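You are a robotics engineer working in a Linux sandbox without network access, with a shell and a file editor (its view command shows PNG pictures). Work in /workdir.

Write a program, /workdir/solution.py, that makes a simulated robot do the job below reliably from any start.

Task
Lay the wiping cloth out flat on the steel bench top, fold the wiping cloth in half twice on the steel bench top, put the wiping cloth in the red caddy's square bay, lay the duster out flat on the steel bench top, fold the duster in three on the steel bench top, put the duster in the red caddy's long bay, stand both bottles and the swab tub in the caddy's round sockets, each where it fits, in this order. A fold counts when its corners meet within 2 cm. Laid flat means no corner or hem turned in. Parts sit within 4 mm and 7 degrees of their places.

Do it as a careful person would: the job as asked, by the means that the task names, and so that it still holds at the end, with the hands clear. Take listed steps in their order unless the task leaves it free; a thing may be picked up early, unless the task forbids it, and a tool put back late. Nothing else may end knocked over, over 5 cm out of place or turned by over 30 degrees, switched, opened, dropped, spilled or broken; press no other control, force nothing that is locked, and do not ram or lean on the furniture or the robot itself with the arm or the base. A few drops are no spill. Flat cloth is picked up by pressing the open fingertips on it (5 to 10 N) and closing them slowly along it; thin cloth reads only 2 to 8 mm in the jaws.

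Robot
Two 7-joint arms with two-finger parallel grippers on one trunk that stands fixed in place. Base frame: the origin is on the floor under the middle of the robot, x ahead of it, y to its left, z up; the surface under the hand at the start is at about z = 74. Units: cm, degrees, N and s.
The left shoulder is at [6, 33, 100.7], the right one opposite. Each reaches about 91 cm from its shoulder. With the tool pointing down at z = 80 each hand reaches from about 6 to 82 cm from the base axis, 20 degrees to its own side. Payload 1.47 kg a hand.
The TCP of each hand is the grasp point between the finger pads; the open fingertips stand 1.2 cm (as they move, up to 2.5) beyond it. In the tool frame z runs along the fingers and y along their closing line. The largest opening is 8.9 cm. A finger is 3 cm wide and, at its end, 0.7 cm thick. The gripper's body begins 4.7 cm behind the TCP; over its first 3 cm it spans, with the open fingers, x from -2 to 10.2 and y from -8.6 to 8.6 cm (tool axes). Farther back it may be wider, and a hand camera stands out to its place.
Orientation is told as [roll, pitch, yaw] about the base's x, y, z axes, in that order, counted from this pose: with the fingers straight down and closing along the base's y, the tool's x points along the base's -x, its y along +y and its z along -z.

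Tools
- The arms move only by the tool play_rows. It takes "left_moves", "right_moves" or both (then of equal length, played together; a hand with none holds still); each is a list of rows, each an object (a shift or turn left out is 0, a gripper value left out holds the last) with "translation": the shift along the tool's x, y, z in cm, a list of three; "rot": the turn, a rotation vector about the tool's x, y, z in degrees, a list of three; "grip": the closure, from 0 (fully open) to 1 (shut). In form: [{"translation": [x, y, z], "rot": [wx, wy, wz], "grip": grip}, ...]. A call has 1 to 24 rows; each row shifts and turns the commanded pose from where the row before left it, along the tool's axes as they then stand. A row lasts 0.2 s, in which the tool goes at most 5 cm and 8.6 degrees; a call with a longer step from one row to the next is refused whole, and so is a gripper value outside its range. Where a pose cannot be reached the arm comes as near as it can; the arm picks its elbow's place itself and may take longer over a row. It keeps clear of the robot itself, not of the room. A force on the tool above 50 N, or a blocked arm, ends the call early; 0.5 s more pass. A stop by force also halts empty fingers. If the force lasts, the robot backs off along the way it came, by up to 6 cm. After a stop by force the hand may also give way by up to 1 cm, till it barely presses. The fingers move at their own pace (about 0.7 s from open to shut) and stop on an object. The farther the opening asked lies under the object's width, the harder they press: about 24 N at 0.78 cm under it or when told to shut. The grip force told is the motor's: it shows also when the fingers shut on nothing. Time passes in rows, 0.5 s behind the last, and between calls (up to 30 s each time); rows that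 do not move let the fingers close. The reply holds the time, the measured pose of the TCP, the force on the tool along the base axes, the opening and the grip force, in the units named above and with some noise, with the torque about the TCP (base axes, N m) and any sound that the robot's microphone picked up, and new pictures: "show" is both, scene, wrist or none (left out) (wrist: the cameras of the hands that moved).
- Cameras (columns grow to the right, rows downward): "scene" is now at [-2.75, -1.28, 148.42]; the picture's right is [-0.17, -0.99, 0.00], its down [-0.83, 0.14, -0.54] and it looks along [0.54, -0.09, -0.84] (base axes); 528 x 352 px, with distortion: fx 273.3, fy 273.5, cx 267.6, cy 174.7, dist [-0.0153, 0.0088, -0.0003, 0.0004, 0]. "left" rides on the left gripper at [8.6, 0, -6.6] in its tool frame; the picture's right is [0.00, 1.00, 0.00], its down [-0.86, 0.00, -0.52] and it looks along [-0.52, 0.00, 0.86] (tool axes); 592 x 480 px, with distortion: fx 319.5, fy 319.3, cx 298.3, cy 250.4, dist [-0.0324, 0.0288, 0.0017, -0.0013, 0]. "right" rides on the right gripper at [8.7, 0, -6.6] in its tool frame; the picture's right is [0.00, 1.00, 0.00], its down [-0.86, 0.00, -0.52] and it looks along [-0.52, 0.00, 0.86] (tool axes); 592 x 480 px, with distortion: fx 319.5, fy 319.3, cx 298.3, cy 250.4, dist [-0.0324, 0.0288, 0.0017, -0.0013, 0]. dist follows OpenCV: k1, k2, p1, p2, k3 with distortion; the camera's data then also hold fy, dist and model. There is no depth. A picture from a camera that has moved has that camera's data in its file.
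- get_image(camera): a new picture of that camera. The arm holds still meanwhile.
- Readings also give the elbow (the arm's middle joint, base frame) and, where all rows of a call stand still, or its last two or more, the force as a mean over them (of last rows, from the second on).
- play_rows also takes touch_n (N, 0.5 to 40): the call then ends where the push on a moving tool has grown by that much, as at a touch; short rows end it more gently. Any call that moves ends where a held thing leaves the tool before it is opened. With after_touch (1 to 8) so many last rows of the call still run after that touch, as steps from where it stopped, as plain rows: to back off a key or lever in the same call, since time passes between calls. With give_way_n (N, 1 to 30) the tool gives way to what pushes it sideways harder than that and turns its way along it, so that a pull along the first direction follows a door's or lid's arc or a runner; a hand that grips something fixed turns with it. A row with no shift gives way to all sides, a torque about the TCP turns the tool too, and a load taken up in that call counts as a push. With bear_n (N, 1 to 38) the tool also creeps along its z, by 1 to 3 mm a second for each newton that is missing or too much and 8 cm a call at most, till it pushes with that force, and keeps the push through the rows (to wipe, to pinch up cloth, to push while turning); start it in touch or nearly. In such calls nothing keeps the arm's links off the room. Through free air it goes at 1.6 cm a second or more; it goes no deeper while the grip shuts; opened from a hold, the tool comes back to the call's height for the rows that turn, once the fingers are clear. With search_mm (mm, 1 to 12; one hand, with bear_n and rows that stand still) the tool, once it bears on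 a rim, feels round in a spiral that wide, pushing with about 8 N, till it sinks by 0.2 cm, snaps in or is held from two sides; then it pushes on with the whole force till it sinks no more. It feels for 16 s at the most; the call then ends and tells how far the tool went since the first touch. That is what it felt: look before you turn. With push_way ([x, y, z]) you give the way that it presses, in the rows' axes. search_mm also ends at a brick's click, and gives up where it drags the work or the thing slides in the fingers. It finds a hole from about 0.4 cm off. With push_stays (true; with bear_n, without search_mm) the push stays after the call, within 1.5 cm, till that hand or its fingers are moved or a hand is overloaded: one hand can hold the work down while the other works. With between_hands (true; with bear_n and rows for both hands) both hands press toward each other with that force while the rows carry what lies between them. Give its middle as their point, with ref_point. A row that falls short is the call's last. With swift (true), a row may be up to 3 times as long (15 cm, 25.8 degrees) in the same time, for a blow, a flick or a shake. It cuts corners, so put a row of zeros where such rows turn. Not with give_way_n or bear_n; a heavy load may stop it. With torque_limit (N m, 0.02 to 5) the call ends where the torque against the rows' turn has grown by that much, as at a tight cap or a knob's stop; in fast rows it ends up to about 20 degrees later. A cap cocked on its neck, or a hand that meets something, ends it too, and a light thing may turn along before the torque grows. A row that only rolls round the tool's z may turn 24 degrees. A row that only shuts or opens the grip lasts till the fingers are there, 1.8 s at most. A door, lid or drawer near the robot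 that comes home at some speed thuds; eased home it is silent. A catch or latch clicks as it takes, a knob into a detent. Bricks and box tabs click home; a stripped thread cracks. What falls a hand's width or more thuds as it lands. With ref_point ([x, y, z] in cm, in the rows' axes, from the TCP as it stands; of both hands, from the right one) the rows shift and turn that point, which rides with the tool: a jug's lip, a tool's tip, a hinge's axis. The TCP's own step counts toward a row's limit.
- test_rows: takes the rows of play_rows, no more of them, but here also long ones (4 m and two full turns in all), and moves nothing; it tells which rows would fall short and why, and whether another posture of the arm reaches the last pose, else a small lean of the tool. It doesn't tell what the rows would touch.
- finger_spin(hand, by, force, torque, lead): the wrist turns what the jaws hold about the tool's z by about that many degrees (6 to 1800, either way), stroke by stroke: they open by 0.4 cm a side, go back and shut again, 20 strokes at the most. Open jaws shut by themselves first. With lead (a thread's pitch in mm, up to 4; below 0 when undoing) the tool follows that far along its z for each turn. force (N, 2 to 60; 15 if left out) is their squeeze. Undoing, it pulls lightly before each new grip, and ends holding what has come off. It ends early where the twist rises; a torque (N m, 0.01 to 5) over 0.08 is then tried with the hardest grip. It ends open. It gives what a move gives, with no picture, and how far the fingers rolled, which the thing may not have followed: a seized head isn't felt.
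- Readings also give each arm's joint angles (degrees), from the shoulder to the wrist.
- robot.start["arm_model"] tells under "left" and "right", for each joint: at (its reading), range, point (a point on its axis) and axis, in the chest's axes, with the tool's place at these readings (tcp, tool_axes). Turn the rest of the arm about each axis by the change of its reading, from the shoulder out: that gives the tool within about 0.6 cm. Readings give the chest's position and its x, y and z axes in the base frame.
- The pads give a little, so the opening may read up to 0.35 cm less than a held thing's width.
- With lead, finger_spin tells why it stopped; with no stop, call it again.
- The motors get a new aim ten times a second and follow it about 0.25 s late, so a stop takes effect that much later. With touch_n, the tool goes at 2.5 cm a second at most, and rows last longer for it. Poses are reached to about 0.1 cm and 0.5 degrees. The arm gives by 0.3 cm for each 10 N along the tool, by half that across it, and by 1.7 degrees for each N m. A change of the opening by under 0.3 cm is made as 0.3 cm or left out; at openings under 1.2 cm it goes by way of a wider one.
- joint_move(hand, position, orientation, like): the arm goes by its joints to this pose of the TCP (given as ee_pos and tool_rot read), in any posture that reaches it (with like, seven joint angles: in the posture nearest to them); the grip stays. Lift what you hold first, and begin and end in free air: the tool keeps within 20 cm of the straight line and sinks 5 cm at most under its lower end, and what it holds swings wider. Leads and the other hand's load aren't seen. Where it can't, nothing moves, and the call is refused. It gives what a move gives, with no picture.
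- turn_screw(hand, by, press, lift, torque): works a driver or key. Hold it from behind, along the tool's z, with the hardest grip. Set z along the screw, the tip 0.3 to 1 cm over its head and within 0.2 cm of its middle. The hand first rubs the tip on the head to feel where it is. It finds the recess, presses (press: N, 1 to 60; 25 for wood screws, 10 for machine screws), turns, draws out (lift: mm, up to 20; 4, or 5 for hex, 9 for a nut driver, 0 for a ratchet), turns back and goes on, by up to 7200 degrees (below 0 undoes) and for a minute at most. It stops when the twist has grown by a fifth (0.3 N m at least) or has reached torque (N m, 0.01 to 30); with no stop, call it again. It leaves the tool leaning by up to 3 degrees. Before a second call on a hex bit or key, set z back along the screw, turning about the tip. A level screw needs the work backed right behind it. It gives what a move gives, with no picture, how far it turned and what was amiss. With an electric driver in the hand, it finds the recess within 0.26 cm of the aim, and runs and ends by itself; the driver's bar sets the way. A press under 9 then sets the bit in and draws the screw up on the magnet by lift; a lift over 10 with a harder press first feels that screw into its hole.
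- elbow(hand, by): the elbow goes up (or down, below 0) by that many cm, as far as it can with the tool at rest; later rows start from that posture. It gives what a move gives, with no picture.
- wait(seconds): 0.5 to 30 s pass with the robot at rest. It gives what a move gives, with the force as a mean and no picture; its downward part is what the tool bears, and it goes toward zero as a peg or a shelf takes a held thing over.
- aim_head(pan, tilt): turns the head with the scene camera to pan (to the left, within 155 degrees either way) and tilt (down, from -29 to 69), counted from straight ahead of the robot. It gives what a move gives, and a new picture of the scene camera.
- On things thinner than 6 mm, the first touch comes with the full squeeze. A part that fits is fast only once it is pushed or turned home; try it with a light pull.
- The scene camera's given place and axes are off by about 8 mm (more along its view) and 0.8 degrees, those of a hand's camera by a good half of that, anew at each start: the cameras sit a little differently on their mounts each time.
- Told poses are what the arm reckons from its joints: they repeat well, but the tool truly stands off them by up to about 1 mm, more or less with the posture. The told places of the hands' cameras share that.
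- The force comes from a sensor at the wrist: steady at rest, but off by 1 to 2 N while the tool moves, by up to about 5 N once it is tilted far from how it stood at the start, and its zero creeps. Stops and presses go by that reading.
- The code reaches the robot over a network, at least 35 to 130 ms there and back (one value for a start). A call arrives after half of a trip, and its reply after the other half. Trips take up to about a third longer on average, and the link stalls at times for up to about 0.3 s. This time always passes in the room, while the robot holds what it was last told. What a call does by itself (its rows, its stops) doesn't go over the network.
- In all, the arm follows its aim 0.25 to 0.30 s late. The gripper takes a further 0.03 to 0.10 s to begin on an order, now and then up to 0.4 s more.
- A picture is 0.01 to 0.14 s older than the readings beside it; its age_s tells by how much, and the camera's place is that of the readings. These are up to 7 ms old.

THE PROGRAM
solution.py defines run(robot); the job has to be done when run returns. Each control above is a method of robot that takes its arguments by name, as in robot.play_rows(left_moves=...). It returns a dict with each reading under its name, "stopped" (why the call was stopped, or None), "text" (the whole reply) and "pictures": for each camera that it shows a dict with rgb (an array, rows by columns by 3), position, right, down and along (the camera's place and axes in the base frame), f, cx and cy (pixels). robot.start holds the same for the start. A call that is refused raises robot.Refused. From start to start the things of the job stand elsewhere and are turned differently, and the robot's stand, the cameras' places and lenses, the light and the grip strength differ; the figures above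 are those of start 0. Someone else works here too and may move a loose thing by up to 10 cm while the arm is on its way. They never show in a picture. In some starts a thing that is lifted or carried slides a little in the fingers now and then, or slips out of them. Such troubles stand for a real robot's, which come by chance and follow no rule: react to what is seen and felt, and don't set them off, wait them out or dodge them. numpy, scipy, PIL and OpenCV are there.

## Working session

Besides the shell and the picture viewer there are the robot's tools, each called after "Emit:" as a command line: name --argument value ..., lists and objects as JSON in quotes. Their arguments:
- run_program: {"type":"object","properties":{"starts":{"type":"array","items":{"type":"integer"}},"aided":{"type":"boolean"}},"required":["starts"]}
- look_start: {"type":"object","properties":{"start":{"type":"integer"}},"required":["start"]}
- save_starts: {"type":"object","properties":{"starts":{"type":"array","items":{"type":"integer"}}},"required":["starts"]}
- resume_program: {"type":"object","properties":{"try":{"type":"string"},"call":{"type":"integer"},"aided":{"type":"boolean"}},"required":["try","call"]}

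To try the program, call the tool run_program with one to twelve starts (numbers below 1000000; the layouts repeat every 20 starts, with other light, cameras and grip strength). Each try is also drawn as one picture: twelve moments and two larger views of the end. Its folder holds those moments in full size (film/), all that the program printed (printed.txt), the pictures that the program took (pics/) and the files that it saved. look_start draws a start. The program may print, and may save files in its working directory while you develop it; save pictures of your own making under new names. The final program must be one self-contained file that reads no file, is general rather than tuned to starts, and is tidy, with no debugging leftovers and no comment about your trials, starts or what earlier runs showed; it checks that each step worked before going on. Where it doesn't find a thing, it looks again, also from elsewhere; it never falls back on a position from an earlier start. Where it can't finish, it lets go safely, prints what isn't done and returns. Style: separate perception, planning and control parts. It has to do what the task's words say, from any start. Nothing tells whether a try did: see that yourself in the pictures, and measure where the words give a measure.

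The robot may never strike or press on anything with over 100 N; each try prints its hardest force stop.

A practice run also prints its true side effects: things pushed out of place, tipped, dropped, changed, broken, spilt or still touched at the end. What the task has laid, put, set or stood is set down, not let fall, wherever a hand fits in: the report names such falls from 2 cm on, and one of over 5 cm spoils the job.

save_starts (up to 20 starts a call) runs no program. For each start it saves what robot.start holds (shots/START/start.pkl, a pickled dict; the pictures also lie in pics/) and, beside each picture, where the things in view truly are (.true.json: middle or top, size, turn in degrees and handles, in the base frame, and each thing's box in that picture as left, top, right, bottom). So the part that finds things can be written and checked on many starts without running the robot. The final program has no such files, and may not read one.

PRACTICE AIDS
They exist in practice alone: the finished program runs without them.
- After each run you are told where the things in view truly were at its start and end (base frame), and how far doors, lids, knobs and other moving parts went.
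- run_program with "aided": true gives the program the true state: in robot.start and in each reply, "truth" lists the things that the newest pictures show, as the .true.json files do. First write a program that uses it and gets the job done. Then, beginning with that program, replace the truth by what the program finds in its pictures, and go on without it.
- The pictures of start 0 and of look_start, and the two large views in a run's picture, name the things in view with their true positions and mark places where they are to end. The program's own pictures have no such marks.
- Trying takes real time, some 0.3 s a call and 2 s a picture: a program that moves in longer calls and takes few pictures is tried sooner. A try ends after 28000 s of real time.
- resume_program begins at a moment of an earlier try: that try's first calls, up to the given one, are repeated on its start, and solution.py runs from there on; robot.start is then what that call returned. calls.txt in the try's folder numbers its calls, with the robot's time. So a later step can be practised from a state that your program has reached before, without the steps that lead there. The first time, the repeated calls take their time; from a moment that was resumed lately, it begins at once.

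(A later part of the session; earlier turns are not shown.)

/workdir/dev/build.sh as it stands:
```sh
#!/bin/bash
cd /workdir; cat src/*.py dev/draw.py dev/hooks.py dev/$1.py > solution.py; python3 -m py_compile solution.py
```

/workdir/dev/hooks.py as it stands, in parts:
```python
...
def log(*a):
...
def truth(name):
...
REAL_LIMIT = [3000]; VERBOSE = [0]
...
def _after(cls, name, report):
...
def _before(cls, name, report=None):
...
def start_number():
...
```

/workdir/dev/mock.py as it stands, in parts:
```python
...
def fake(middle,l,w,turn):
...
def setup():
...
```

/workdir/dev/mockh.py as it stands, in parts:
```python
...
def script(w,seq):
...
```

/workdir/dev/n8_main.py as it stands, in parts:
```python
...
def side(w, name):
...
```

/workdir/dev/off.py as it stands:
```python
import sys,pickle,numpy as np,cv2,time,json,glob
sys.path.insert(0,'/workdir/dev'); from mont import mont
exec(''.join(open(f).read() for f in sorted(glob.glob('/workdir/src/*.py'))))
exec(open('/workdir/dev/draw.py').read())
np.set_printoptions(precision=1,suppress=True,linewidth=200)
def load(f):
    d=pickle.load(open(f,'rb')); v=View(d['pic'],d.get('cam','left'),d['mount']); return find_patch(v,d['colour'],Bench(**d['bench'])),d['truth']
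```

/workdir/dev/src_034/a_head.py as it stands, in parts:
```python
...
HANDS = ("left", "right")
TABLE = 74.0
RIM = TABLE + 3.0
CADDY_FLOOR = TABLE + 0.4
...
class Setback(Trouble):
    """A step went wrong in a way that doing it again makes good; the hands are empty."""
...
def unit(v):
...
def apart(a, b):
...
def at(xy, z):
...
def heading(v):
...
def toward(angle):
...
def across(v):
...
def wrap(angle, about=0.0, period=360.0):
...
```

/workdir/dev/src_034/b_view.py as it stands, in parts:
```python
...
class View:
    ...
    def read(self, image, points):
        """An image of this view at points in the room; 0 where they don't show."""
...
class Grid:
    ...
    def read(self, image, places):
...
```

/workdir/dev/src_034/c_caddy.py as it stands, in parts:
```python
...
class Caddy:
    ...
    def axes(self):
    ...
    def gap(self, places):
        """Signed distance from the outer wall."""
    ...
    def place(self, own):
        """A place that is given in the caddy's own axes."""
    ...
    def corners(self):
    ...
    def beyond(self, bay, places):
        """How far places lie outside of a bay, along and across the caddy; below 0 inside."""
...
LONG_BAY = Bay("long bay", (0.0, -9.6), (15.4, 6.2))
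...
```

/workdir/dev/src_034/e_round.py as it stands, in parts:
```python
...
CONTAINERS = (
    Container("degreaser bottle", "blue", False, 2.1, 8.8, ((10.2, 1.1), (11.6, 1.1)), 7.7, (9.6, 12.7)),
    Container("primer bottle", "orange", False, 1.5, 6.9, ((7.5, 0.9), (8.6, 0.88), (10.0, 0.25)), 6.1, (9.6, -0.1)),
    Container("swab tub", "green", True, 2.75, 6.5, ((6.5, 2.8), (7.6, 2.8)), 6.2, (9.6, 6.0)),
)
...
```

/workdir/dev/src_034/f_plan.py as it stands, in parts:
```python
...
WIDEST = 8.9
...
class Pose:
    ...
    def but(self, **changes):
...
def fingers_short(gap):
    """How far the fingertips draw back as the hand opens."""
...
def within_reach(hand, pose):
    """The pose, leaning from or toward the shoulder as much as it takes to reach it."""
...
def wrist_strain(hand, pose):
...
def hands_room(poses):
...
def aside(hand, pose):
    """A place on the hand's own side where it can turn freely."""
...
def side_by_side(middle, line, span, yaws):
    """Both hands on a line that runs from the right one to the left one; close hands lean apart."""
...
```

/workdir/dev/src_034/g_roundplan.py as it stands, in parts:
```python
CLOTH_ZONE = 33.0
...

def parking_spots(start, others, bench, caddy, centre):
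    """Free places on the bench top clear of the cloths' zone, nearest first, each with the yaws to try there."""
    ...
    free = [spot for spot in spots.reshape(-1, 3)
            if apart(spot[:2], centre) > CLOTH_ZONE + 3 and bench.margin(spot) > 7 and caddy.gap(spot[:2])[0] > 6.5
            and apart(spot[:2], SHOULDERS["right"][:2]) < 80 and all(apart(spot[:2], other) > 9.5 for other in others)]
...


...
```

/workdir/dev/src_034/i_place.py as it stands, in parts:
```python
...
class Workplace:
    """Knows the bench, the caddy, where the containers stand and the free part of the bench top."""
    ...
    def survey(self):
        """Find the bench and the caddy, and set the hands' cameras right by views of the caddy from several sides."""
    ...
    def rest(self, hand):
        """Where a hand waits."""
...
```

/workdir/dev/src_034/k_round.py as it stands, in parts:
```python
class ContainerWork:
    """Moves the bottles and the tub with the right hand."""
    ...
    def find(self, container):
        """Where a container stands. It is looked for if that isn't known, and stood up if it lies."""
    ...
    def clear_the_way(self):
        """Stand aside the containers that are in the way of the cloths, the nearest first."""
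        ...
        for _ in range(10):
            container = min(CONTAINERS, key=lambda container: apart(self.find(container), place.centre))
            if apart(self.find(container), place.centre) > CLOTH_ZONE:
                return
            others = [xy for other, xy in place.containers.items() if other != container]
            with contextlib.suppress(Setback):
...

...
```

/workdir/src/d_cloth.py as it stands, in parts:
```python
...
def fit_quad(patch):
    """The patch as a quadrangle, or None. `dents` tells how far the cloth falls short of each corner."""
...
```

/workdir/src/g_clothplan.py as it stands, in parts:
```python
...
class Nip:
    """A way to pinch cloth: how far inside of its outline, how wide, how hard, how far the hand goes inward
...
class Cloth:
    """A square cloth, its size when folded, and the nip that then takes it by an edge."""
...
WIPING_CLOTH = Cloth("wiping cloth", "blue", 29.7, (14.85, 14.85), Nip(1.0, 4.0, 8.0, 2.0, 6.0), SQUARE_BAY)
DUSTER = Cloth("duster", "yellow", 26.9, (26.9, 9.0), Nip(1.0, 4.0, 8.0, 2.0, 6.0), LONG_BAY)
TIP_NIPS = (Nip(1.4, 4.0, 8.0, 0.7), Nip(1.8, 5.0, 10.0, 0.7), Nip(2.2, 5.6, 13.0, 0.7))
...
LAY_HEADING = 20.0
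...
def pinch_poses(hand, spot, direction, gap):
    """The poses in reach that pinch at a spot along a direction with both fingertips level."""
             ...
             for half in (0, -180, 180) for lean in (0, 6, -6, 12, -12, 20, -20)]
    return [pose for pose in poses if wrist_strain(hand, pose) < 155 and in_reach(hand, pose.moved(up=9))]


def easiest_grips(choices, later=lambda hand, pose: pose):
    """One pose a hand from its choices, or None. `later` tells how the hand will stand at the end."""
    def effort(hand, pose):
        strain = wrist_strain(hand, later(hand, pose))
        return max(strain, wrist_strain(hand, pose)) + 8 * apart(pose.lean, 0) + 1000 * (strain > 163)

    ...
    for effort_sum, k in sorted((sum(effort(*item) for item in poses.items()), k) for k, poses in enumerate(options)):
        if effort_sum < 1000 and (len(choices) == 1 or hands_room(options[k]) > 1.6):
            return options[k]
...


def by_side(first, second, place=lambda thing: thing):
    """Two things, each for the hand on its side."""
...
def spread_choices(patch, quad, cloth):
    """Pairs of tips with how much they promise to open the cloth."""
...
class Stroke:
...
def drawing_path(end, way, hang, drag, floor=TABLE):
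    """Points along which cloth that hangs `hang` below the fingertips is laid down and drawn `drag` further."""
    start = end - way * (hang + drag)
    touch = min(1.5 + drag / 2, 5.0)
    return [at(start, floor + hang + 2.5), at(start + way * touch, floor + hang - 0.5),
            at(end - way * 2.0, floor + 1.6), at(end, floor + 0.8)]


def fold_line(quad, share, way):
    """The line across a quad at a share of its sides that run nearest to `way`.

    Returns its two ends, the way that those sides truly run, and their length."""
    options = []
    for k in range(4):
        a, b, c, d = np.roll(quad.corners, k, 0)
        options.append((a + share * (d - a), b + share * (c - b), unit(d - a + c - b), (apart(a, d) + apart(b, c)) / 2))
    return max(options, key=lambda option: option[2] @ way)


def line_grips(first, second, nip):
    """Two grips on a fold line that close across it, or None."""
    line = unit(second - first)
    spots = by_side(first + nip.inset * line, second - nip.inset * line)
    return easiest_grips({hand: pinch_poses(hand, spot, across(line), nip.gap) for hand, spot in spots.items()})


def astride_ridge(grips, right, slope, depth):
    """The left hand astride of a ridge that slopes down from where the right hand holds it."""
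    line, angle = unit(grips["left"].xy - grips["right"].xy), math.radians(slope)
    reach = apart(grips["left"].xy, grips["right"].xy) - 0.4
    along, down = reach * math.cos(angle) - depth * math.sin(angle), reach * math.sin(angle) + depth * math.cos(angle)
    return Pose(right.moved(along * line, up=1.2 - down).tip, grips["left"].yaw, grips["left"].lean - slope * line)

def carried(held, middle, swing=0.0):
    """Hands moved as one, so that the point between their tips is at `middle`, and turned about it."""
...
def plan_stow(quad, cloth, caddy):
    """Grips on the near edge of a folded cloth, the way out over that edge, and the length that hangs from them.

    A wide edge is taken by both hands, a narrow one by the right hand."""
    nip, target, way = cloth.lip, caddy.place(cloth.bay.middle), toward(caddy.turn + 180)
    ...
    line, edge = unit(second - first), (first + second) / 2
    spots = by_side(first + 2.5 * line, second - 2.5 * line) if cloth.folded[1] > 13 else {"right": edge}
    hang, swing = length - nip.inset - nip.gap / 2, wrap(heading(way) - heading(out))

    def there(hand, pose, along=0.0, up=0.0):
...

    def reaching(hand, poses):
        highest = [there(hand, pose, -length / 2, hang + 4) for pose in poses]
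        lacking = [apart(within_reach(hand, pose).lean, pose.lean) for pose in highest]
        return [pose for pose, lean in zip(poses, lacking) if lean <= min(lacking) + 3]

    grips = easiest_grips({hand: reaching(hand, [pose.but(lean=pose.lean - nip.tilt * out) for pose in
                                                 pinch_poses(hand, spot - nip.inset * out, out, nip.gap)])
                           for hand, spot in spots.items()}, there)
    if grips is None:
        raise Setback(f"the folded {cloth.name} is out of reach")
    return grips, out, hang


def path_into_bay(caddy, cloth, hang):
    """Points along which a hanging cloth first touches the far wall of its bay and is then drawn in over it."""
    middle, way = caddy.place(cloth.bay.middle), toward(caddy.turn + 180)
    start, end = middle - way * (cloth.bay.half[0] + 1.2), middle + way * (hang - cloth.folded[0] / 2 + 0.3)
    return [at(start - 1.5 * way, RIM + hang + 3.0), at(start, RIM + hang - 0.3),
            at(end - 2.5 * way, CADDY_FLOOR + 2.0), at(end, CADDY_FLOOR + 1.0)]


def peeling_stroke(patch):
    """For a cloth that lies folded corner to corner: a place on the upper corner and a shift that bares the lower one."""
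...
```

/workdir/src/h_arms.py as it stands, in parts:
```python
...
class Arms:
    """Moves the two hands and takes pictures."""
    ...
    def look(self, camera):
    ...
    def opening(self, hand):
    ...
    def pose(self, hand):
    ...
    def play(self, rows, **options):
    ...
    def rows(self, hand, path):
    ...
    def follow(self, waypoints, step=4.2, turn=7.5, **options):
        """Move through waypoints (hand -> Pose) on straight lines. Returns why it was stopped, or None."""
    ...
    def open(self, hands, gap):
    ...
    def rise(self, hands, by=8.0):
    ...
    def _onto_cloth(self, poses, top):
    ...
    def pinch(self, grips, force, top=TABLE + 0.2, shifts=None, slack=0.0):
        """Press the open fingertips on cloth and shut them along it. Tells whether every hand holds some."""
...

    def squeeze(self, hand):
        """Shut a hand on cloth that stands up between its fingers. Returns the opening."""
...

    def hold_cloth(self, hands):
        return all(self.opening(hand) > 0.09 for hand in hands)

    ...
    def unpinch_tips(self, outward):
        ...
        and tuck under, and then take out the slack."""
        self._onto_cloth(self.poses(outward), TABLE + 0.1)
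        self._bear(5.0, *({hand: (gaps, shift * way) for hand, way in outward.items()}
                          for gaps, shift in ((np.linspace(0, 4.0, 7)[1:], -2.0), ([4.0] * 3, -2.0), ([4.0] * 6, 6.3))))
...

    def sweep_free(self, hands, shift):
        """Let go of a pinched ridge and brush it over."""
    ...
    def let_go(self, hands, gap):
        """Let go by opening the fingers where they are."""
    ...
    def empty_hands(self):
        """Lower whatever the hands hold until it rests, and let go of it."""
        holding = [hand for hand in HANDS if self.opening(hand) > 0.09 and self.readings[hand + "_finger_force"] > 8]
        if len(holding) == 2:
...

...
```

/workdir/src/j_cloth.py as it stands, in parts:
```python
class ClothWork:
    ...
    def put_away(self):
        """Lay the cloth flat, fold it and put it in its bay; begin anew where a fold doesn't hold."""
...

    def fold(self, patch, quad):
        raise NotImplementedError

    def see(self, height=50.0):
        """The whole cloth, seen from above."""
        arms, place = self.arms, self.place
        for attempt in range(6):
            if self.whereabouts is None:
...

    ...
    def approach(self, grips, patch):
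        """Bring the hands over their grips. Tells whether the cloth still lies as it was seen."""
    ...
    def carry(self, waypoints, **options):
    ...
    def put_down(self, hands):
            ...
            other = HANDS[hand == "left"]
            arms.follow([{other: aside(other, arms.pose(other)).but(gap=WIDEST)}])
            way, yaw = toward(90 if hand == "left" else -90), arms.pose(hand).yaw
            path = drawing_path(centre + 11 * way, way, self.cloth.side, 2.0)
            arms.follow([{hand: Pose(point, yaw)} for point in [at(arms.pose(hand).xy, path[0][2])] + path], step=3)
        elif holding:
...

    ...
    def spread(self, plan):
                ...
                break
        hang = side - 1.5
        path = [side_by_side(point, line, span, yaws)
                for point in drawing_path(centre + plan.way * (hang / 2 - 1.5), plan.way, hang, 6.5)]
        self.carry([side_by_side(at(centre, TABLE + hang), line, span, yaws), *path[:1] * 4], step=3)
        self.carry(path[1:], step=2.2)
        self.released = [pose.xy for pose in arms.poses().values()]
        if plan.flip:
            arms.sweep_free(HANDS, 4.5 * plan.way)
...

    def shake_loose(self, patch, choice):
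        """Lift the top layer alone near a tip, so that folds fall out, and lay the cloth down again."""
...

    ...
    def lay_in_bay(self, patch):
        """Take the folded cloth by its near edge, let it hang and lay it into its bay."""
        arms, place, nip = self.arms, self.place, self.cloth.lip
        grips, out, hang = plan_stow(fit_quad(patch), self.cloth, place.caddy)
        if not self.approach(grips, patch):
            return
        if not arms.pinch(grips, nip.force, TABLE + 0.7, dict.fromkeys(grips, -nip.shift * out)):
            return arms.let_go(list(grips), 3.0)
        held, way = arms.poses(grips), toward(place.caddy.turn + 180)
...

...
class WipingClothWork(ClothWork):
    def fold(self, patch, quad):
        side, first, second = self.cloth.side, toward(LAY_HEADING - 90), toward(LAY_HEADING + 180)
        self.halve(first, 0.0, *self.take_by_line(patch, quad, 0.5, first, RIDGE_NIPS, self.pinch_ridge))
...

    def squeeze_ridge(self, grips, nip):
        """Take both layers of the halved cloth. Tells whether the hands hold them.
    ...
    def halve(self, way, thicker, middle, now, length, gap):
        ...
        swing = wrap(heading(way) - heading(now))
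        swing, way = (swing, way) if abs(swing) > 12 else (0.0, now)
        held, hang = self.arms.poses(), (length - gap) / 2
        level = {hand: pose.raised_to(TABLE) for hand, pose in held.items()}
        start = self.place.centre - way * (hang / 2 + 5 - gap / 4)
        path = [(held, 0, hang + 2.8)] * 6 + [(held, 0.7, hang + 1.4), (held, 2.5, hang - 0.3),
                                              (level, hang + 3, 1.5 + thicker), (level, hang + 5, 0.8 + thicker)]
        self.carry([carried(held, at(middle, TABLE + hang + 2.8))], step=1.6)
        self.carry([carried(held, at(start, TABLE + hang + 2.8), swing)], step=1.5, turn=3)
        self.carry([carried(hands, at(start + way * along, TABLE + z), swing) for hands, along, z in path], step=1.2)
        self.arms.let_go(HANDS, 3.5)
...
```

```bash
cd /workdir && grep -h -A4 "LIP" runs/036_start*/log.txt | grep -E "LIP|pinched|hang" | cut -c1-200
```

```text
[351] t=741 r=1504 LIP flip bench
[358] t=755 r=1532 pinched (flip) [0.37]
[362] t=763 r=1564 JUDGE hang len 26.4 25.7 across [0.7 1.3] along [9.5 8.1] z [ 4.7 30.9 28.3  2.7]
[375] t=790 r=1637 LIP press bay
[382] t=802 r=1657 pinched (9.0,) [0.31]
[387] t=815 r=1711 JUDGE hang len 25.0 25.6 across [2.  0.3] along [8.4 8.5] z [ 7.9 32.8 31.1  5.6]
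[262] t=546 r=1504 LIP tips bench
[269] t=559 r=1536 pinched (9.0,) [0.61]
[273] t=566 r=1568 JUDGE hang len 23.6 23.4 across [6.1 1. ] along [-5. -6.] z [26.6  3.2  2.1 25.4]
[286] t=592 r=1645 LIP press0 bay
[293] t=605 r=1675 pinched (8.0,) [0.51]
[298] t=617 r=1730 JUDGE hang len 23.2 23.2 across [4.1 1.7] along [-6.6 -6. ] z [28.   5.   4.2 27.2]
[300] t=659 r=1498 LIP press0 bench
[306] t=670 r=1519 pinched (8.0,) [0.29]
[310] t=677 r=1545 JUDGE hang len 26.1 25.6 across [2.2 2.4] along [7.9 7.6] z [ 4.1 30.1 26.6  1.1]
[326] t=707 r=1615 LIP tips bay
[333] t=721 r=1644 pinched (9.0,) [0.4]
[338] t=733 r=1707 JUDGE hang len 25.1 20.6 across [4.7 5.3] along [8.2 5.1] z [ 9.1 32.4 25.7  6.1]
[358] t=701 r=1658 LIP press bench
[365] t=714 r=1693 pinched (9.0,) [0.86]
[369] t=721 r=1726 JUDGE hang len 23.8 26.4 across [7.5 4.5] along [4.8 5. ] z [25.3  1.7  2.4 28.6]
[385] t=748 r=1792 LIP flip bay
[392] t=762 r=1822 pinched (flip) [0.29]
[397] t=774 r=1861 JUDGE hang len 23.9 26.1 across [0.8 6.4] along [10.3  1.7] z [26.7  4.6  6.5 32.4]
[413] t=908 r=1895 LIP tips bench
[420] t=920 r=1926 pinched (9.0,) [0.82]
[424] t=927 r=1958 JUDGE hang len 26.6 22.6 across [2.5 4.1] along [7.1 7.1] z [ 2.2 28.4 24.3  2.1]
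[437] t=953 r=2036 LIP press0 bay
[443] t=965 r=2058 pinched (8.0,) [0.26]
[448] t=979 r=2113 JUDGE hang len 26.3 21.5 across [7.  0.1] along [2.2 8.2] z [ 6.3 32.4 25.6  5.5]
[538] t=1113 r=2363 LIP press0 bench
[544] t=1123 r=2382 pinched (8.0,) [0.26]
[548] t=1130 r=2398 JUDGE hang len 26.3 23.7 across [2.5 4.2] along [5.2 7.8] z [ 3.  28.8 24.1  1.6]
[564] t=1158 r=2442 LIP tips bay
[380] t=789 r=1888 LIP flip bench
[387] t=803 r=1921 pinched (flip) [0.27]
[391] t=810 r=1951 JUDGE hang len 25.4 25.8 across [5.8 7.6] along [6.6 2.1] z [ 3.6 28.8 28.3  2.5]
[403] t=835 r=2023 LIP press bay
[410] t=848 r=2049 pinched (9.0,) [0.36]
[415] t=861 r=2107 JUDGE hang len 25.0 23.5 across [0.3 5.8] along [-5.4 -4. ] z [ 6.4 31.2 29.2  6. ]
[317] t=688 r=1601 LIP tips bench
[325] t=704 r=1626 pinched (9.0,) [0.64]
[329] t=711 r=1651 JUDGE hang len 24.1 22.6 across [3.9 6. ] along [7.6 4. ] z [ 4.7 27.5 23.9  2. ]
[342] t=738 r=1724 LIP press0 bay
[349] t=752 r=1756 pinched (8.0,) [0.48]
[354] t=764 r=1798 JUDGE hang len 25.8 20.7 across [6.8 5.4] along [-0.1  3.9] z [ 6.8 31.9 23.6  4.3]
```

```bash
cd /workdir && for s in 54 57 59; do grep -B3 -m1 "out of reach" runs/036_start$s/log.txt | cut -c1-220; done; cat dev/draw.py | head -30; python3 -c "
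import pickle; d=pickle.load(open('runs/036_start54/dbg/0246.pkl','rb')); print(d['truth'])"
```

```text
[158] t=328 r=941 SEE blue area 0.26 open 0.27 top 76.2 sides [15.6 14.8 15.3 15.4] dents [0.5 0.6 0.  0.2] wav 0.1 skew 0.4 
[158] t=328 r=941 JUDGE 0.85 pairs [1.1 2.5 2.1 1.1 2.1 2.4] z [0.6 0.2 0.1 2.2]
[159] t=328 r=942 > lay_in_bay
[159] t=328 r=942 RAISE Setback the folded wiping cloth is out of reach
[126] t=248 r=691 SEE blue area 0.26 open 0.27 top 75.9 sides [15.7 14.7 15.3 15.4] dents [0.2 0.4 0.  0.3] wav 0.1 skew 0.6 
[126] t=248 r=691 JUDGE 0.98 pairs [1.3 0.9 0.6 0.8 1.2 1.3] z [0.1 0.2 0.6 0.7]
[127] t=248 r=691 > lay_in_bay
[127] t=248 r=691 RAISE Setback the folded wiping cloth is out of reach
[112] t=219 r=386    ! stopped in row 16 (right hand): the held thing left the tool; the commanded pose is now the measured one
[112] t=219 r=386    follow: stopped in row 16 (right hand): the held thing left the tool goal {'left': (array([43.5, 14.2, 94. ]), 246), 'right': (array([51.6, -8.2, 94. ]), 336)} | l tip [51.9 14.  93.2] yaw 205 F [ 0.
[112] t=219 r=386 > put_down
[114] t=225 r=405    ! left hand out of reach, approached as far as the arm can: row 16 (row 16: the arm would meet the other arm; short by 0.6 cm and 0.0 degrees)
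def draw_patch(p, truth=None, half=25, marks=(), text=""):
    g = Grid(p.middle - half, p.middle + half, half / 200)
    im = np.clip(p.view.from_above([p.view.rgb], g, TABLE + .2)[0][::-1, ::-1, ::-1] * 1.35, 0, 255).astype(np.uint8).copy()
    px = lambda q: tuple(int(v) for v in (len(im) - 1 - (np.array(q[:2]) - g.low) / g.cell)[::-1])
    for t in find_tips(p):
        cv2.line(im, px(t.place), px(t.place - 1.5 * t.inward), (0, 0, 255), 1)
        cv2.putText(im, f"{t.quality*100:.0f}", px(t.place - 2.5 * t.inward + [-.5, 1]), 0, .55, (0, 0, 200), 2)
    for i, c in enumerate(truth or []):
        cv2.circle(im, px(c), 4, (0, 255, 0) if c[2] < 74.7 else (255, 0, 255), 1)
    for m in marks: cv2.drawMarker(im, px(m), (255, 255, 255), cv2.MARKER_CROSS, 12, 2)
    cv2.putText(im, text, (3, 16), 0, .55, (0, 0, 0), 2)
    return im
{'name': 'duster', 'centre': [43.8, 8.2, 74.2], 'corners': [[59.7, -0.8, 75.1], [52.8, 24.4, 74.1], [27.8, 17.4, 74.1], [34.7, -7.6, 74.1]], 'top_z': 75.1, 'own_corners': [[27.8, 17.4, 74.1], [52.8, 24.4, 74.1], [59.7, -0.8, 75.1], [34.7, -7.6, 74.1]], 'lies_open': 0.98}
```

```bash
cd /workdir && cp -r src dev/src_036 && python3 - <<'E'
import re
def sub(f,a,b,n=1):
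    s=open(f).read(); assert s.count(a)>=1,(f,a); open(f,'w').write(s.replace(a,b) if n==0 else s.replace(a,b,n))
P='src/g_clothplan.py'; J='src/j_cloth.py'; H='src/h_arms.py'
sub(P,'''DUSTER = Cloth("duster", "yellow", 26.9, (26.9, 9.0), Nip(1.0, 4.0, 8.0, 2.0, 6.0), LONG_BAY)''',
 '''DUSTER = Cloth("duster", "yellow", 26.9, (26.9, 9.0), Nip(0.6, 3.4, 7.0, tilt=6.0), LONG_BAY)
HEM_NIP = Nip(0.6, 3.4, 7.0, tilt=3.0)
HEM_TURN = ((2.9, None), (2.5, None), (2.2, -1), (2.0, 6), (1.8, 13), (1.5, 18), (1.1, 16), (0.7, 10), (0.3, 4), (0, 0))''')
sub(P,'''    start = end - way * (hang + drag)
    touch = min(1.5 + drag / 2, 5.0)
    return [at(start, floor + hang + 2.5), at(start + way * touch, floor + hang - 0.5),
            at(end - way * 2.0, floor + 1.6), at(end, floor + 0.8)]
''','''    start = end - way * (hang + drag)
    return [at(start, floor + hang + 1.5), at(start + way * (drag + 1.5), floor + hang - 2.5),
            at(end - way * 2.0, floor + 1.6), at(end, floor + 0.8)]


def edge_poses(hand, spot, out, nip):
    """The poses that straddle an edge of a cloth at a spot, with the outer finger the lower one."""
    return [pose.but(lean=pose.lean - nip.tilt * out) for pose in pinch_poses(hand, spot - nip.inset * out, out, nip.gap)]


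def hem_turning(pressed, out, nip):
    """Poses in which the inner fingertip stays put while the outer one closes in and rises, turning a hem up."""
    def inner_tip(pose, gap):
        inward = pose.axes[:, 1] * -np.sign(pose.axes[:2, 1] @ out)
        return pose.tip - fingers_short(gap) * pose.axes[:, 2] + inward * gap / 2

    poses = [pressed.but(gap=gap, lean=pressed.lean + (0 if tilt is None else nip.tilt + tilt) * out) for gap, tilt in HEM_TURN]
    return [pose.but(tip=pose.tip + inner_tip(pressed, nip.gap) - inner_tip(pose, max(pose.gap, 0.3))) for pose in poses]


def plan_hem_grips(quad, k):
    """Grips near both ends of a quad's side, and the way out over that side. None where they are out of reach."""
    first, second = quad.corners[k], quad.corners[(k + 1) % 4]
    line = unit(second - first)
    spots, out = by_side(first + 2.4 * line, second - 2.4 * line), -across(line)
    swing = wrap(LAY_HEADING - heading(out), 0, 180)
    grips = easiest_grips({hand: edge_poses(hand, spot, out, HEM_NIP) for hand, spot in spots.items()},
                          lambda hand, pose: pose.but(yaw=pose.yaw + swing))
    return (grips, out) if grips and abs(swing) < 50 else None
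''')
sub(P,'''    def reaching(hand, poses):
        highest = [there(hand, pose, -length / 2, hang + 4) for pose in poses]
        lacking = [apart(within_reach(hand, pose).lean, pose.lean) for pose in highest]
        return [pose for pose, lean in zip(poses, lacking) if lean <= min(lacking) + 3]

    grips = easiest_grips({hand: reaching(hand, [pose.but(lean=pose.lean - nip.tilt * out) for pose in
                                                 pinch_poses(hand, spot - nip.inset * out, out, nip.gap)])
                           for hand, spot in spots.items()}, there)
    if grips is None:
        raise Setback(f"the folded {cloth.name} is out of reach")
    return grips, out, hang
''','''    def reaching(hand, poses, slack):
        highest = [there(hand, pose, -length / 2, hang + 4) for pose in poses]
        lacking = [apart(within_reach(hand, pose).lean, pose.lean) for pose in highest]
        return [pose for pose, lean in zip(poses, lacking) if lean <= min(lacking) + slack]

    for slack in (3, 7, 13, 50):
        grips = easiest_grips({hand: reaching(hand, edge_poses(hand, spot, out, nip), slack) for hand, spot in spots.items()}, there)
        if grips:
            return grips, out, hang
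    raise Setback(f"the folded {cloth.name} is out of reach")
''')
sub(P,'''    """Points along which a hanging cloth first touches the far wall of its bay and is then drawn in over it."""
    middle, way = caddy.place(cloth.bay.middle), toward(caddy.turn + 180)
    start, end = middle - way * (cloth.bay.half[0] + 1.2), middle + way * (hang - cloth.folded[0] / 2 + 0.3)
    return [at(start - 1.5 * way, RIM + hang + 3.0), at(start, RIM + hang - 0.3),
            at(end - 2.5 * way, CADDY_FLOOR + 2.0), at(end, CADDY_FLOOR + 1.0)]
''','''    """Points along which a hanging cloth is let down behind the far wall of its bay and then drawn in over it."""
    middle, way = caddy.place(cloth.bay.middle), toward(caddy.turn + 180)
    behind, dip = (2.8, 1.6) if cloth.bay is LONG_BAY else (1.4, 0.3)
    start = at(middle - way * (cloth.bay.half[0] + behind), RIM + hang - dip)
    run = at(middle + way * (hang - cloth.folded[0] / 2 + 0.3), CADDY_FLOOR + 1.0) - start
    return [start + [0, 0, dip + 3.0]] + [start + run * [along, along, down] for along, down in
                                          ((0, 0), (0.24, 0.07), (0.5, 0.3), (0.76, 0.68), (0.92, 0.96), (1, 1))]
''')
sub(H,'''    def squeeze(self, hand):''','''    def lift_hem(self, grips, out, nip, top=TABLE + 0.2):
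        """Pin cloth with the inner fingertips and turn its edge up between the fingers. Tells whether every hand holds it."""
        self._onto_cloth(grips, top)
        self.play({hand: [{}] * 6 for hand in grips}, bear_n=nip.force)
        self.play({hand: self.rows(hand, hem_turning(self.pose(hand), out, nip)) + [{}] * 2 for hand in grips})
        self.rise(grips, 1.5)
        return self.hold_cloth(grips)

    def squeeze(self, hand):''')
sub(H,"self.opening(hand) > 0.09 for hand in hands","self.opening(hand) > 0.04 for hand in hands")
sub(H,"self.opening(hand) > 0.09 and self.readings","self.hold_cloth([hand]) and self.readings")
sub(H,'''        self._onto_cloth(self.poses(outward), TABLE + 0.1)
''','''        self._onto_cloth(self.poses(outward), max(max(self.pose(hand).tip[2] for hand in outward) - 1.5, TABLE + 0.1))
''')
sub(J,'''            arms.follow([{other: aside(other, arms.pose(other)).but(gap=WIDEST)}])
            way, yaw = toward(90 if hand == "left" else -90), arms.pose(hand).yaw
            path = drawing_path(centre + 11 * way, way, self.cloth.side, 2.0)
''','''            arms.follow([{other: self.place.rest(other).but(yaw=arms.pose(other).yaw)}])
            way, yaw = toward(180), arms.pose(hand).yaw
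            path = drawing_path(centre + 11 * way, way, self.cloth.side, 2.0)
''')
sub(J,'''        hang = side - 1.5
        path = [side_by_side(point, line, span, yaws)
                for point in drawing_path(centre + plan.way * (hang / 2 - 1.5), plan.way, hang, 6.5)]
        self.carry([side_by_side(at(centre, TABLE + hang), line, span, yaws), *path[:1] * 4], step=3)
        self.carry(path[1:], step=2.2)
        self.released = [pose.xy for pose in arms.poses().values()]
''','''        self.draw_out(lambda middle: side_by_side(middle, line, span, yaws), plan.way, side - 1.5)
''')
sub(J,'''    def shake_loose(self''','''    def draw_out(self, hands_at, way, hang):
        """Lay the hanging cloth down. Its foot meets the bench slowly and at a low angle, so that it trails."""
        centre = self.place.centre
        path = [hands_at(point) for point in drawing_path(centre + way * (hang / 2 - 1.5), way, hang, 8.0)]
        self.carry([hands_at(at(centre, TABLE + hang + 1.5)), *path[:1] * 5], step=2.4)
        self.carry(path[1:2], step=0.8)
        self.carry(path[2:], step=2.0)
        self.released, self.whereabouts = [pose.xy for pose in self.arms.poses().values()], centre

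    def spread_by_hem(self, grips, out):
        """Take the open cloth by a hem, so that it hangs straight, and lay it down again."""
        arms, hang = self.arms, self.cloth.side - 2.0
        if not arms.lift_hem(grips, out, HEM_NIP):
            return arms.let_go(HANDS, 3.0)
        held, swing = arms.poses(), wrap(LAY_HEADING - heading(out), 0, 180)
        middle, way = np.mean([pose.xy for pose in held.values()], axis=0), toward(heading(out) + swing)
        self.carry([carried(held, at(middle - 0.3 * hang * out, TABLE + 0.6 * hang))], step=2.0)
        self.draw_out(lambda point: carried(held, point, swing), way, hang)
        arms.sweep_free(HANDS, 3.5 * way)

    def shake_loose(self''')
sub(J,'''        if not arms.pinch(grips, nip.force, TABLE + 0.7, dict.fromkeys(grips, -nip.shift * out)):
''','''        if not self.take_edge(grips, out):
''')
sub(J,'''        arms, place, nip = self.arms, self.place, self.cloth.lip
''','''        arms, place = self.arms, self.place
''')
sub(J,'''    def fold(self, patch, quad):
        raise NotImplementedError
''','''    def fold(self, patch, quad):
        raise NotImplementedError

    def take_edge(self, grips, out):
        raise NotImplementedError
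''')
sub(J,'''    def squeeze_ridge(self''','''    def take_edge(self, grips, out):
        nip = self.cloth.lip
        return self.arms.pinch(grips, nip.force, TABLE + 0.7, dict.fromkeys(grips, -nip.shift * out))

    def squeeze_ridge(self''')
s=open(J).read()+'''
    def take_edge(self, grips, out):
        return self.arms.lift_hem(grips, out, self.cloth.lip, TABLE + 0.5)
'''
open(J,'w').write(s)
sub(J,'''        start = self.place.centre - way * (hang / 2 + 5 - gap / 4)
        path = [(held, 0, hang + 2.8)] * 6 + [(held, 0.7, hang + 1.4), (held, 2.5, hang - 0.3),
                                              (level, hang + 3, 1.5 + thicker), (level, hang + 5, 0.8 + thicker)]
''','''        start = self.place.centre - way * (hang / 2 + 6.5 - gap / 4)
        path = [(held, 0, hang + 2.8)] * 6 + [(held, 0.5, hang + 1.4), (held, 6.0, hang - 1.2),
                                              (level, hang + 4.5, 1.5 + thicker), (level, hang + 6.5, 0.8 + thicker)]
''')
sub(J,'''for hands, along, z in path], step=1.2)''','''for hands, along, z in path], step=1.0)''')
E
cat > /tmp/t2.py <<'E'
exec(open('/workdir/dev/off.py').read())
for s,n in ((57,126),(54,158)):
    d=pickle.load(open(f'/workdir/runs/036_start{s}/dbg/survey.sv','rb')); c=Caddy(**d['caddy'])
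    p,t=load(f'/workdir/runs/036_start{s}/dbg/{n:04d}.pkl')
    g,out,hang=plan_stow(fit_quad(p),WIPING_CLOTH,c); print(g,hands_room(g)); 
    path=path_into_bay(c,WIPING_CLOTH,hang); sw=wrap(180-heading(out))
    for pt in path:
        q={h:within_reach(h,x) for h,x in carried(g,pt,sw).items()}; print(pt,[q[h].lean for h in q],round(hands_room(q),1))
print(path_into_bay(c,DUSTER,24.6), c.middle)
E
python3 /tmp/t2.py
```

```text
Traceback (most recent call last):
  File "/tmp/t2.py", line 5, in <module>
    g,out,hang=plan_stow(fit_quad(p),WIPING_CLOTH,c); print(g,hands_room(g));
               ~~~~~~~~~^^^^^^^^^^^^^^^^^^^^^^^^^^^^
  File "<string>", line 1138, in plan_stow
Setback: the folded wiping cloth is out of reach
```

```bash
cd /workdir && cat > /tmp/t3.py <<'E'
exec(open('/workdir/dev/off.py').read())
for s,n in ((57,126),(54,158)):
    d=pickle.load(open(f'/workdir/runs/036_start{s}/dbg/survey.sv','rb')); c=Caddy(**d['caddy'])
    p,t=load(f'/workdir/runs/036_start{s}/dbg/{n:04d}.pkl'); q=fit_quad(p)
    first,second,out,length=fold_line(q,1.0,toward(200)); line=unit(second-first); print(first,second,heading(out))
    spots=by_side(first+2.5*line,second-2.5*line)
    ch={h:edge_poses(h,sp,out,WIPING_CLOTH.lip) for h,sp in spots.items()}
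    for a in ch['left']:
        print(round(a.yaw),a.lean,[f"{hands_room(dict(left=a,right=b)):.1f}" for b in ch['right']])
    print([(round(b.yaw),b.lean) for b in ch['right']])
E
python3 /tmp/t3.py
```

```text
[40. -3.] [33.   9.9] -154.0845061725155
116 [5.4 2.6] ['-4.5', '-6.0', '-4.9', '-7.3', '-4.8', '-9.0', '-4.8', '-4.5', '-6.0', '-3.7', '-7.3', '-2.9', '-9.0', '-1.7']
116 [2.8 8. ] ['-5.9', '-6.8', '-5.2', '-9.5', '-5.3', '-9.5', '-4.5', '-5.5', '-6.8', '-4.2', '-9.5', '-2.9', '-9.5', '-2.0']
116 [ 8.  -2.8] ['-4.9', '-5.3', '-5.3', '-6.2', '-3.8', '-7.8', '-4.5', '-4.6', '-5.3', '-3.6', '-6.2', '-2.5', '-7.8', '-1.0']
116 [ 0.2 13.4] ['-7.3', '-9.5', '-6.2', '-10.2', '-6.1', '-9.9', '-5.9', '-6.7', '-9.5', '-4.8', '-10.2', '-3.8', '-9.9', '-2.2']
116 [10.6 -8.2] ['-4.7', '-5.4', '-3.8', '-6.3', '-3.6', '-6.4', '-5.0', '-4.3', '-5.4', '-3.0', '-6.3', '-1.8', '-6.4', '-0.0']
116 [-3.3 20.6] ['-9.1', '-9.5', '-7.7', '-9.9', '-6.4', '-10.4', '-7.4', '-9.1', '-9.5', '-7.2', '-9.9', '-4.6', '-10.4', '-3.0']
116 [ 14.1 -15.4] ['-5.0', '-4.5', '-4.7', '-5.9', '-5.0', '-7.6', '-5.7', '-3.1', '-4.5', '-1.7', '-5.9', '-0.3', '-7.6', '1.5']
[(296, array([5.4, 2.6])), (296, array([ 8. , -2.8])), (296, array([2.8, 8. ])), (296, array([10.6, -8.2])), (296, array([ 0.2, 13.4])), (296, array([ 14.1, -15.4])), (296, array([-3.3, 20.6])), (116, array([5.4, 2.6])), (116, array([ 8. , -2.8])), (116, array([2.8, 8. ])), (116, array([10.6, -8.2])), (116, array([ 0.2, 13.4])), (116, array([ 14.1, -15.4])), (116, array([-3.3, 20.6]))]
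[37.8 -2.9] [29.3  9.2] -146.5882038924368
123 [5.  3.3] ['-4.5', '-5.9', '-5.0', '-7.3', '-4.8', '-9.1', '-4.9', '-4.5', '-5.9', '-3.7', '-7.3', '-2.9', '-9.1', '-1.6']
123 [1.7 8.3] ['-5.9', '-6.7', '-5.2', '-9.4', '-5.3', '-9.5', '-4.4', '-5.4', '-6.7', '-4.1', '-9.4', '-2.8', '-9.5', '-1.9']
123 [ 8.3 -1.7] ['-5.0', '-5.2', '-5.3', '-6.1', '-3.8', '-7.8', '-4.6', '-4.5', '-5.2', '-3.6', '-6.1', '-2.5', '-7.8', '-0.9']
123 [-1.6 13.3] ['-7.3', '-9.5', '-6.1', '-10.2', '-6.2', '-10.0', '-5.8', '-6.6', '-9.5', '-4.8', '-10.2', '-3.7', '-10.0', '-2.1']
123 [11.6 -6.7] ['-4.8', '-5.4', '-3.8', '-6.2', '-3.6', '-6.4', '-5.1', '-4.2', '-5.4', '-3.0', '-6.2', '-1.7', '-6.4', '0.0']
123 [-6. 20.] ['-9.1', '-9.5', '-7.8', '-10.0', '-6.4', '-10.5', '-7.4', '-9.1', '-9.5', '-7.2', '-10.0', '-4.6', '-10.5', '-3.0']
123 [ 16.  -13.4] ['-5.0', '-4.5', '-4.6', '-5.9', '-5.0', '-7.6', '-5.7', '-3.1', '-4.5', '-1.6', '-5.9', '-0.2', '-7.6', '1.6']
[(303, array([5. , 3.3])), (303, array([ 8.3, -1.7])), (303, array([1.7, 8.3])), (303, array([11.6, -6.7])), (303, array([-1.6, 13.3])), (303, array([ 16. , -13.4])), (303, array([-6., 20.])), (123, array([5. , 3.3])), (123, array([ 8.3, -1.7])), (123, array([1.7, 8.3])), (123, array([11.6, -6.7])), (123, array([-1.6, 13.3])), (123, array([ 16. , -13.4])), (123, array([-6., 20.]))]
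```

```bash
cd /workdir && python3 - <<'E'
def sub(f,a,b,n=1):
    s=open(f).read(); assert s.count(a)>=1,(f,a); open(f,'w').write(s.replace(a,b) if n==0 else s.replace(a,b,n))
P='src/g_clothplan.py'; J='src/j_cloth.py'; H='src/h_arms.py'
sub(P,"wrist_strain(hand, pose) < 155 and","wrist_strain(hand, pose) < 163 and")
sub(P,"return max(strain, wrist_strain(hand, pose)) + 8 * apart(pose.lean, 0) + 1000 * (strain > 163)",
      "most = max(strain, wrist_strain(hand, pose))\n        return most + 8 * apart(pose.lean, 0) + 150 * (most > 155) + 1000 * (strain > 164)")
sub(J,"toward(LAY_HEADING - 90), toward(LAY_HEADING + 180)","toward(LAY_HEADING - 90), toward(LAY_HEADING + 167)")
sub(J,"if abs(swing) > 12 else","if abs(swing) > 8 else")
E
python3 /tmp/t2.py
```

```text
{'left': Pose(tip=array([35.1,  8.2, 74. ]), yaw=295.9154938274845, lean=array([ 8. , -2.8]), gap=4.0), 'right': Pose(tip=array([39.7, -0.4, 74. ]), yaw=115.91549382748451, lean=array([2.8, 8. ]), gap=4.0)} 1.960112658648974
[ 50.1 -28.   92.5] [array([ 6., -6.]), array([6., 6.])] 2.0
[ 50.1 -28.   89.2] [array([ 6., -6.]), array([6., 6.])] 2.0
[ 46.2 -28.   88.2] [array([ 6., -6.]), array([6., 6.])] 2.0
[ 42. -28.  85.] [array([ 6., -6.]), array([6., 6.])] 2.0
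[ 37.9 -27.9  79.8] [array([ 6., -6.]), array([6., 6.])] 2.0
[ 35.3 -27.9  76. ] [array([ 6., -6.]), array([6., 6.])] 2.0
[ 34.  -27.9  75.4] [array([ 6., -6.]), array([6., 6.])] 2.0Traceback (most recent call last):
  File "/tmp/t2.py", line 5, in <module>
    g,out,hang=plan_stow(fit_quad(p),WIPING_CLOTH,c); print(g,hands_room(g));
               ~~~~~~~~~^^^^^^^^^^^^^^^^^^^^^^^^^^^^
  File "<string>", line 1139, in plan_stow
Setback: the folded wiping cloth is out of reach
```

```bash
cd /workdir && python3 - <<'E'
def sub(f,a,b,n=1):
    s=open(f).read(); assert s.count(a)>=1,(f,a); open(f,'w').write(s.replace(a,b) if n==0 else s.replace(a,b,n))
P='src/g_clothplan.py'; J='src/j_cloth.py'; H='src/h_arms.py'
sub(P,"1000 * (strain > 164)","1e4 * (strain > 164)")
sub(P,"effort_sum < 1000","effort_sum < 1e4")
sub(P,'''    spots = by_side(first + 2.5 * line, second - 2.5 * line) if cloth.folded[1] > 13 else {"right": edge}
''','''    holds = [by_side(first + 2.5 * line, second - 2.5 * line)] * (cloth.folded[1] > 13) + [{"right": edge}]
''')
sub(P,"    for slack in (3, 7, 13, 50):\n","    for spots, slack in itertools.product(holds, (3, 7, 13, 50)):\n")
sub(P,"A wide edge is taken by both hands, a narrow one by the right hand.","A wide edge is taken by both hands if they can, a narrow one by the right hand.")
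# lane behind the long bay
R='src/g_roundplan.py'; K='src/k_round.py'
sub(R,'''def parking_spots(''','''def in_cloths_way(place, centre, caddy):
    """Whether a container there stands where the cloths are worked, or where the duster hangs before its bay."""
    return apart(place, centre) < CLOTH_ZONE or bool(np.all(caddy.beyond(LONG_BAY, place)[0] < (7.4, 3.0)) and caddy.gap(place)[0] > 0)


def parking_spots(''')
sub(R,"caddy.gap(spot[:2])[0] > 6.5","caddy.gap(spot[:2])[0] > 8")
sub(K,'''            container = min(CONTAINERS, key=lambda container: apart(self.find(container), place.centre))
            if apart(self.find(container), place.centre) > CLOTH_ZONE:
                return
''','''            in_way = [container for container in CONTAINERS if in_cloths_way(self.find(container), place.centre, place.caddy)]
            if not in_way:
                return
            container = min(in_way, key=lambda container: apart(self.find(container), place.centre))
''')
E
python3 /tmp/t2.py | grep -v '^\[ '
cat > dev/n10.py <<'E'
REAL_LIMIT[0] = 1500
def snap(arms, cam, name):
    cv2.imwrite(f"dbg/{name}.png", arms.look(cam).rgb[..., ::-1].astype(np.uint8))
_H = [0]; _HANG = [0]
def _lifted(s, r, grips, *a, **k):
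    log("pinched", "hem", [s.opening(h) for h in grips]); _H[0] += 1
    if _H[0] <= 2 or not r or len(grips) == 1: snap(s, "right", f"g{_N[0]}")
_after(Arms, "lift_hem", _lifted); _before(ClothWork, "spread_by_hem")
def _carried(s, r, wp, **k):
    if k.get("step") == 2.4 and _HANG[0] > 0:
        _HANG[0] -= 1; snap(s.arms, "scene", f"h{_N[0]}"); t = truth(s.cloth.name)
        if t: log("HANG", np.array(t["own_corners"]) - np.mean([p.tip for p in s.arms.poses().values()], axis=0) @ np.eye(3) if 0 else str((np.array(t["own_corners"]) - np.mean([p.tip for p in s.arms.poses().values()], axis=0)) @ Rotation.from_euler("z", 20, degrees=True).as_matrix()).replace("\n", ""))
_after(ClothWork, "carry", _carried)
def best_hem(w, patch, quad):
    for worth, k in sorted(((c[0], k) for k, c in enumerate(spread_choices(patch, quad, w.cloth))), reverse=True):
        plan = plan_hem_grips(quad, k)
        if plan: return plan
def main(robot):
    global HEM_TURN
    n = start_number() % 12
    tested = HEM_TURN
    late = ((2.9, None), (2.4, None), (2.0, None), (1.8, 1), (1.65, 7), (1.45, 13), (1.2, 17), (0.9, 15), (0.6, 9), (0.3, 4), (0, 0))
    arms = Arms(robot); _A[0] = arms; place = Workplace(arms); place.survey()
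    containers = ContainerWork(arms, place); containers.clear_the_way()
    blue, duster = WipingClothWork(arms, place, WIPING_CLOTH), DusterWork(arms, place, DUSTER)
    w, other = (blue, duster) if n % 3 == 0 else (duster, blue)
    other.move_aside()
    ops = ["hem", "corner", "hem", "corner", "hem"]; peeled = False; count = 0
    for k in range(16):
        patch = w.see(); quad = fit_quad(patch); share = patch.area / w.cloth.side ** 2
        with contextlib.suppress(Setback):
            if quad is not None and share > 0.8:
                if not ops or arms.readings["time"] > 400: break
                op = ops.pop(0); plan = best_hem(w, patch, quad); _HANG[0] = int(len(ops) >= 3)
                if op == "hem" and plan:
                    count += 1; HEM_TURN = late if (n + count) % 2 else tested; log("TURN", "late" if HEM_TURN is late else "tested")
                    if w.approach(plan[0], patch): w.spread_by_hem(*plan)
                else: w.released = []; w.open_further(patch, quad, False)
            elif 0.38 < share < 0.56 and not peeled and peeling_stroke(patch): w.push(patch, *peeling_stroke(patch), 2.5); peeled = True
            else: w.open_further(patch, quad, False); peeled = False
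    HEM_TURN = tested; _HANG[0] = 0
    w.put_away()
E
cat > /tmp/t1.py <<'E'
r,a,pl=setup(); _A[0]=a; c=pl.centre
w=DusterWork(a,pl,DUSTER); p=fake(c,26.9,26.9,25); script(w,[p]*3); w.see()
for k in range(4): print(k, plan_hem_grips(fit_quad(p),k))
plan=best_hem(w,p,fit_quad(p)); _HANG[0]=1; w.approach(plan[0],p); w.spread_by_hem(*plan); print(r.t)
for q in hem_turning(plan[0]['left'],plan[1],HEM_NIP): print(q)
E
python3 dev/mock.py && python3 dev/mockh.py n10 /tmp/t1.py | grep -v ' ! '; cat /tmp/mk_start3/log.txt | tail
```

```text
{'left': Pose(tip=array([35.1,  8.2, 74. ]), yaw=295.9154938274845, lean=array([ 8. , -2.8]), gap=4.0), 'right': Pose(tip=array([39.7, -0.4, 74. ]), yaw=115.91549382748451, lean=array([2.8, 8. ]), gap=4.0)} 1.960112658648974
[47.7  3. ] [ 45.2 -41.1]
blue 131.2
duster 544.7000000000003
dict_values([array([ 73.2, -51.1]), array([ 73.2, -35.1]), array([ 71.2, -24.6])])
seated 662.8000000000006
[((10, 28, 'slant'), 21), ((10, 28, 'turn+slant'), 15), ((26, 0, 'slant'), 7), ((26, 0, 'turn+slant'), 29), ((26, 20, 'slant'), 12), ((26, 20, 'turn+slant'), 24), ((35, -8, 'slant'), 12), ((35, -8, 'turn+slant'), 24), ((44, 5, 'none'), 8), ((44, 5, 'slant'), 9), ((44, 5, 'turn+slant'), 19)]
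True
0 None
1 ({'left': Pose(tip=array([31.4,  7.6, 74. ]), yaw=115.0, lean=array([2.7, 1.3]), gap=3.4), 'right': Pose(tip=array([ 40.8, -12.4,  74. ]), yaw=115.0, lean=array([2.7, 1.3]), gap=3.4)}, array([-0.9, -0.4]))
2 None
3 ({'left': Pose(tip=array([54.7, 18.4, 74. ]), yaw=115.0, lean=array([-2.7, -1.3]), gap=3.4), 'right': Pose(tip=array([64.1, -1.6, 74. ]), yaw=115.0, lean=array([-2.7, -1.3]), gap=3.4)}, array([0.9, 0.4]))
32.1
Pose(tip=array([54.5, 18.3, 74. ]), yaw=115.0, lean=array([-2.7, -1.3]), gap=2.9)
Pose(tip=array([54.3, 18.3, 74.1]), yaw=115.0, lean=array([-2.7, -1.3]), gap=2.5)
Pose(tip=array([54.2, 18.2, 74.1]), yaw=115.0, lean=array([-0.9, -0.4]), gap=2.2)
Pose(tip=array([54.1, 18.1, 74.2]), yaw=115.0, lean=array([5.4, 2.5]), gap=2.0)
Pose(tip=array([54. , 18.1, 74.3]), yaw=115.0, lean=array([11.8,  5.5]), gap=1.8)
Pose(tip=array([53.8, 18. , 74.3]), yaw=115.0, lean=array([16.3,  7.6]), gap=1.5)
Pose(tip=array([53.6, 17.9, 74.3]), yaw=115.0, lean=array([14.5,  6.8]), gap=1.1)
Pose(tip=array([53.5, 17.9, 74.1]), yaw=115.0, lean=array([9.1, 4.2]), gap=0.7)
Pose(tip=array([53.3, 17.8, 74.1]), yaw=115.0, lean=array([3.6, 1.7]), gap=0.3)
Pose(tip=array([53.3, 17.8, 74.1]), yaw=115.0, lean=array([0., 0.]), gap=0)
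[9] t=14 r=0    ! 
[10] t=15 r=0    ! 
[10] t=15 r=0 pinched hem [0.4, 0.4]
[12] t=17 r=0    ! 
[13] t=22 r=0    ! 
[15] t=25 r=0    ! 
[16] t=29 r=0    ! 
[17] t=30 r=0    ! 
[18] t=31 r=0    ! 
[19] t=32 r=0    ! 
Traceback (most recent call last):
  File "/tmp/t2.py", line 5, in <module>
    g,out,hang=plan_stow(fit_quad(p),WIPING_CLOTH,c); print(g,hands_room(g));
                                                              ~~~~~~~~~~^^^
  File "<string>", line 822, in hands_room
  File "<string>", line 822, in <genexpr>
KeyError: 'left'
```

```bash
cd /workdir && bash dev/build.sh n10
```

```text
(no output)
```

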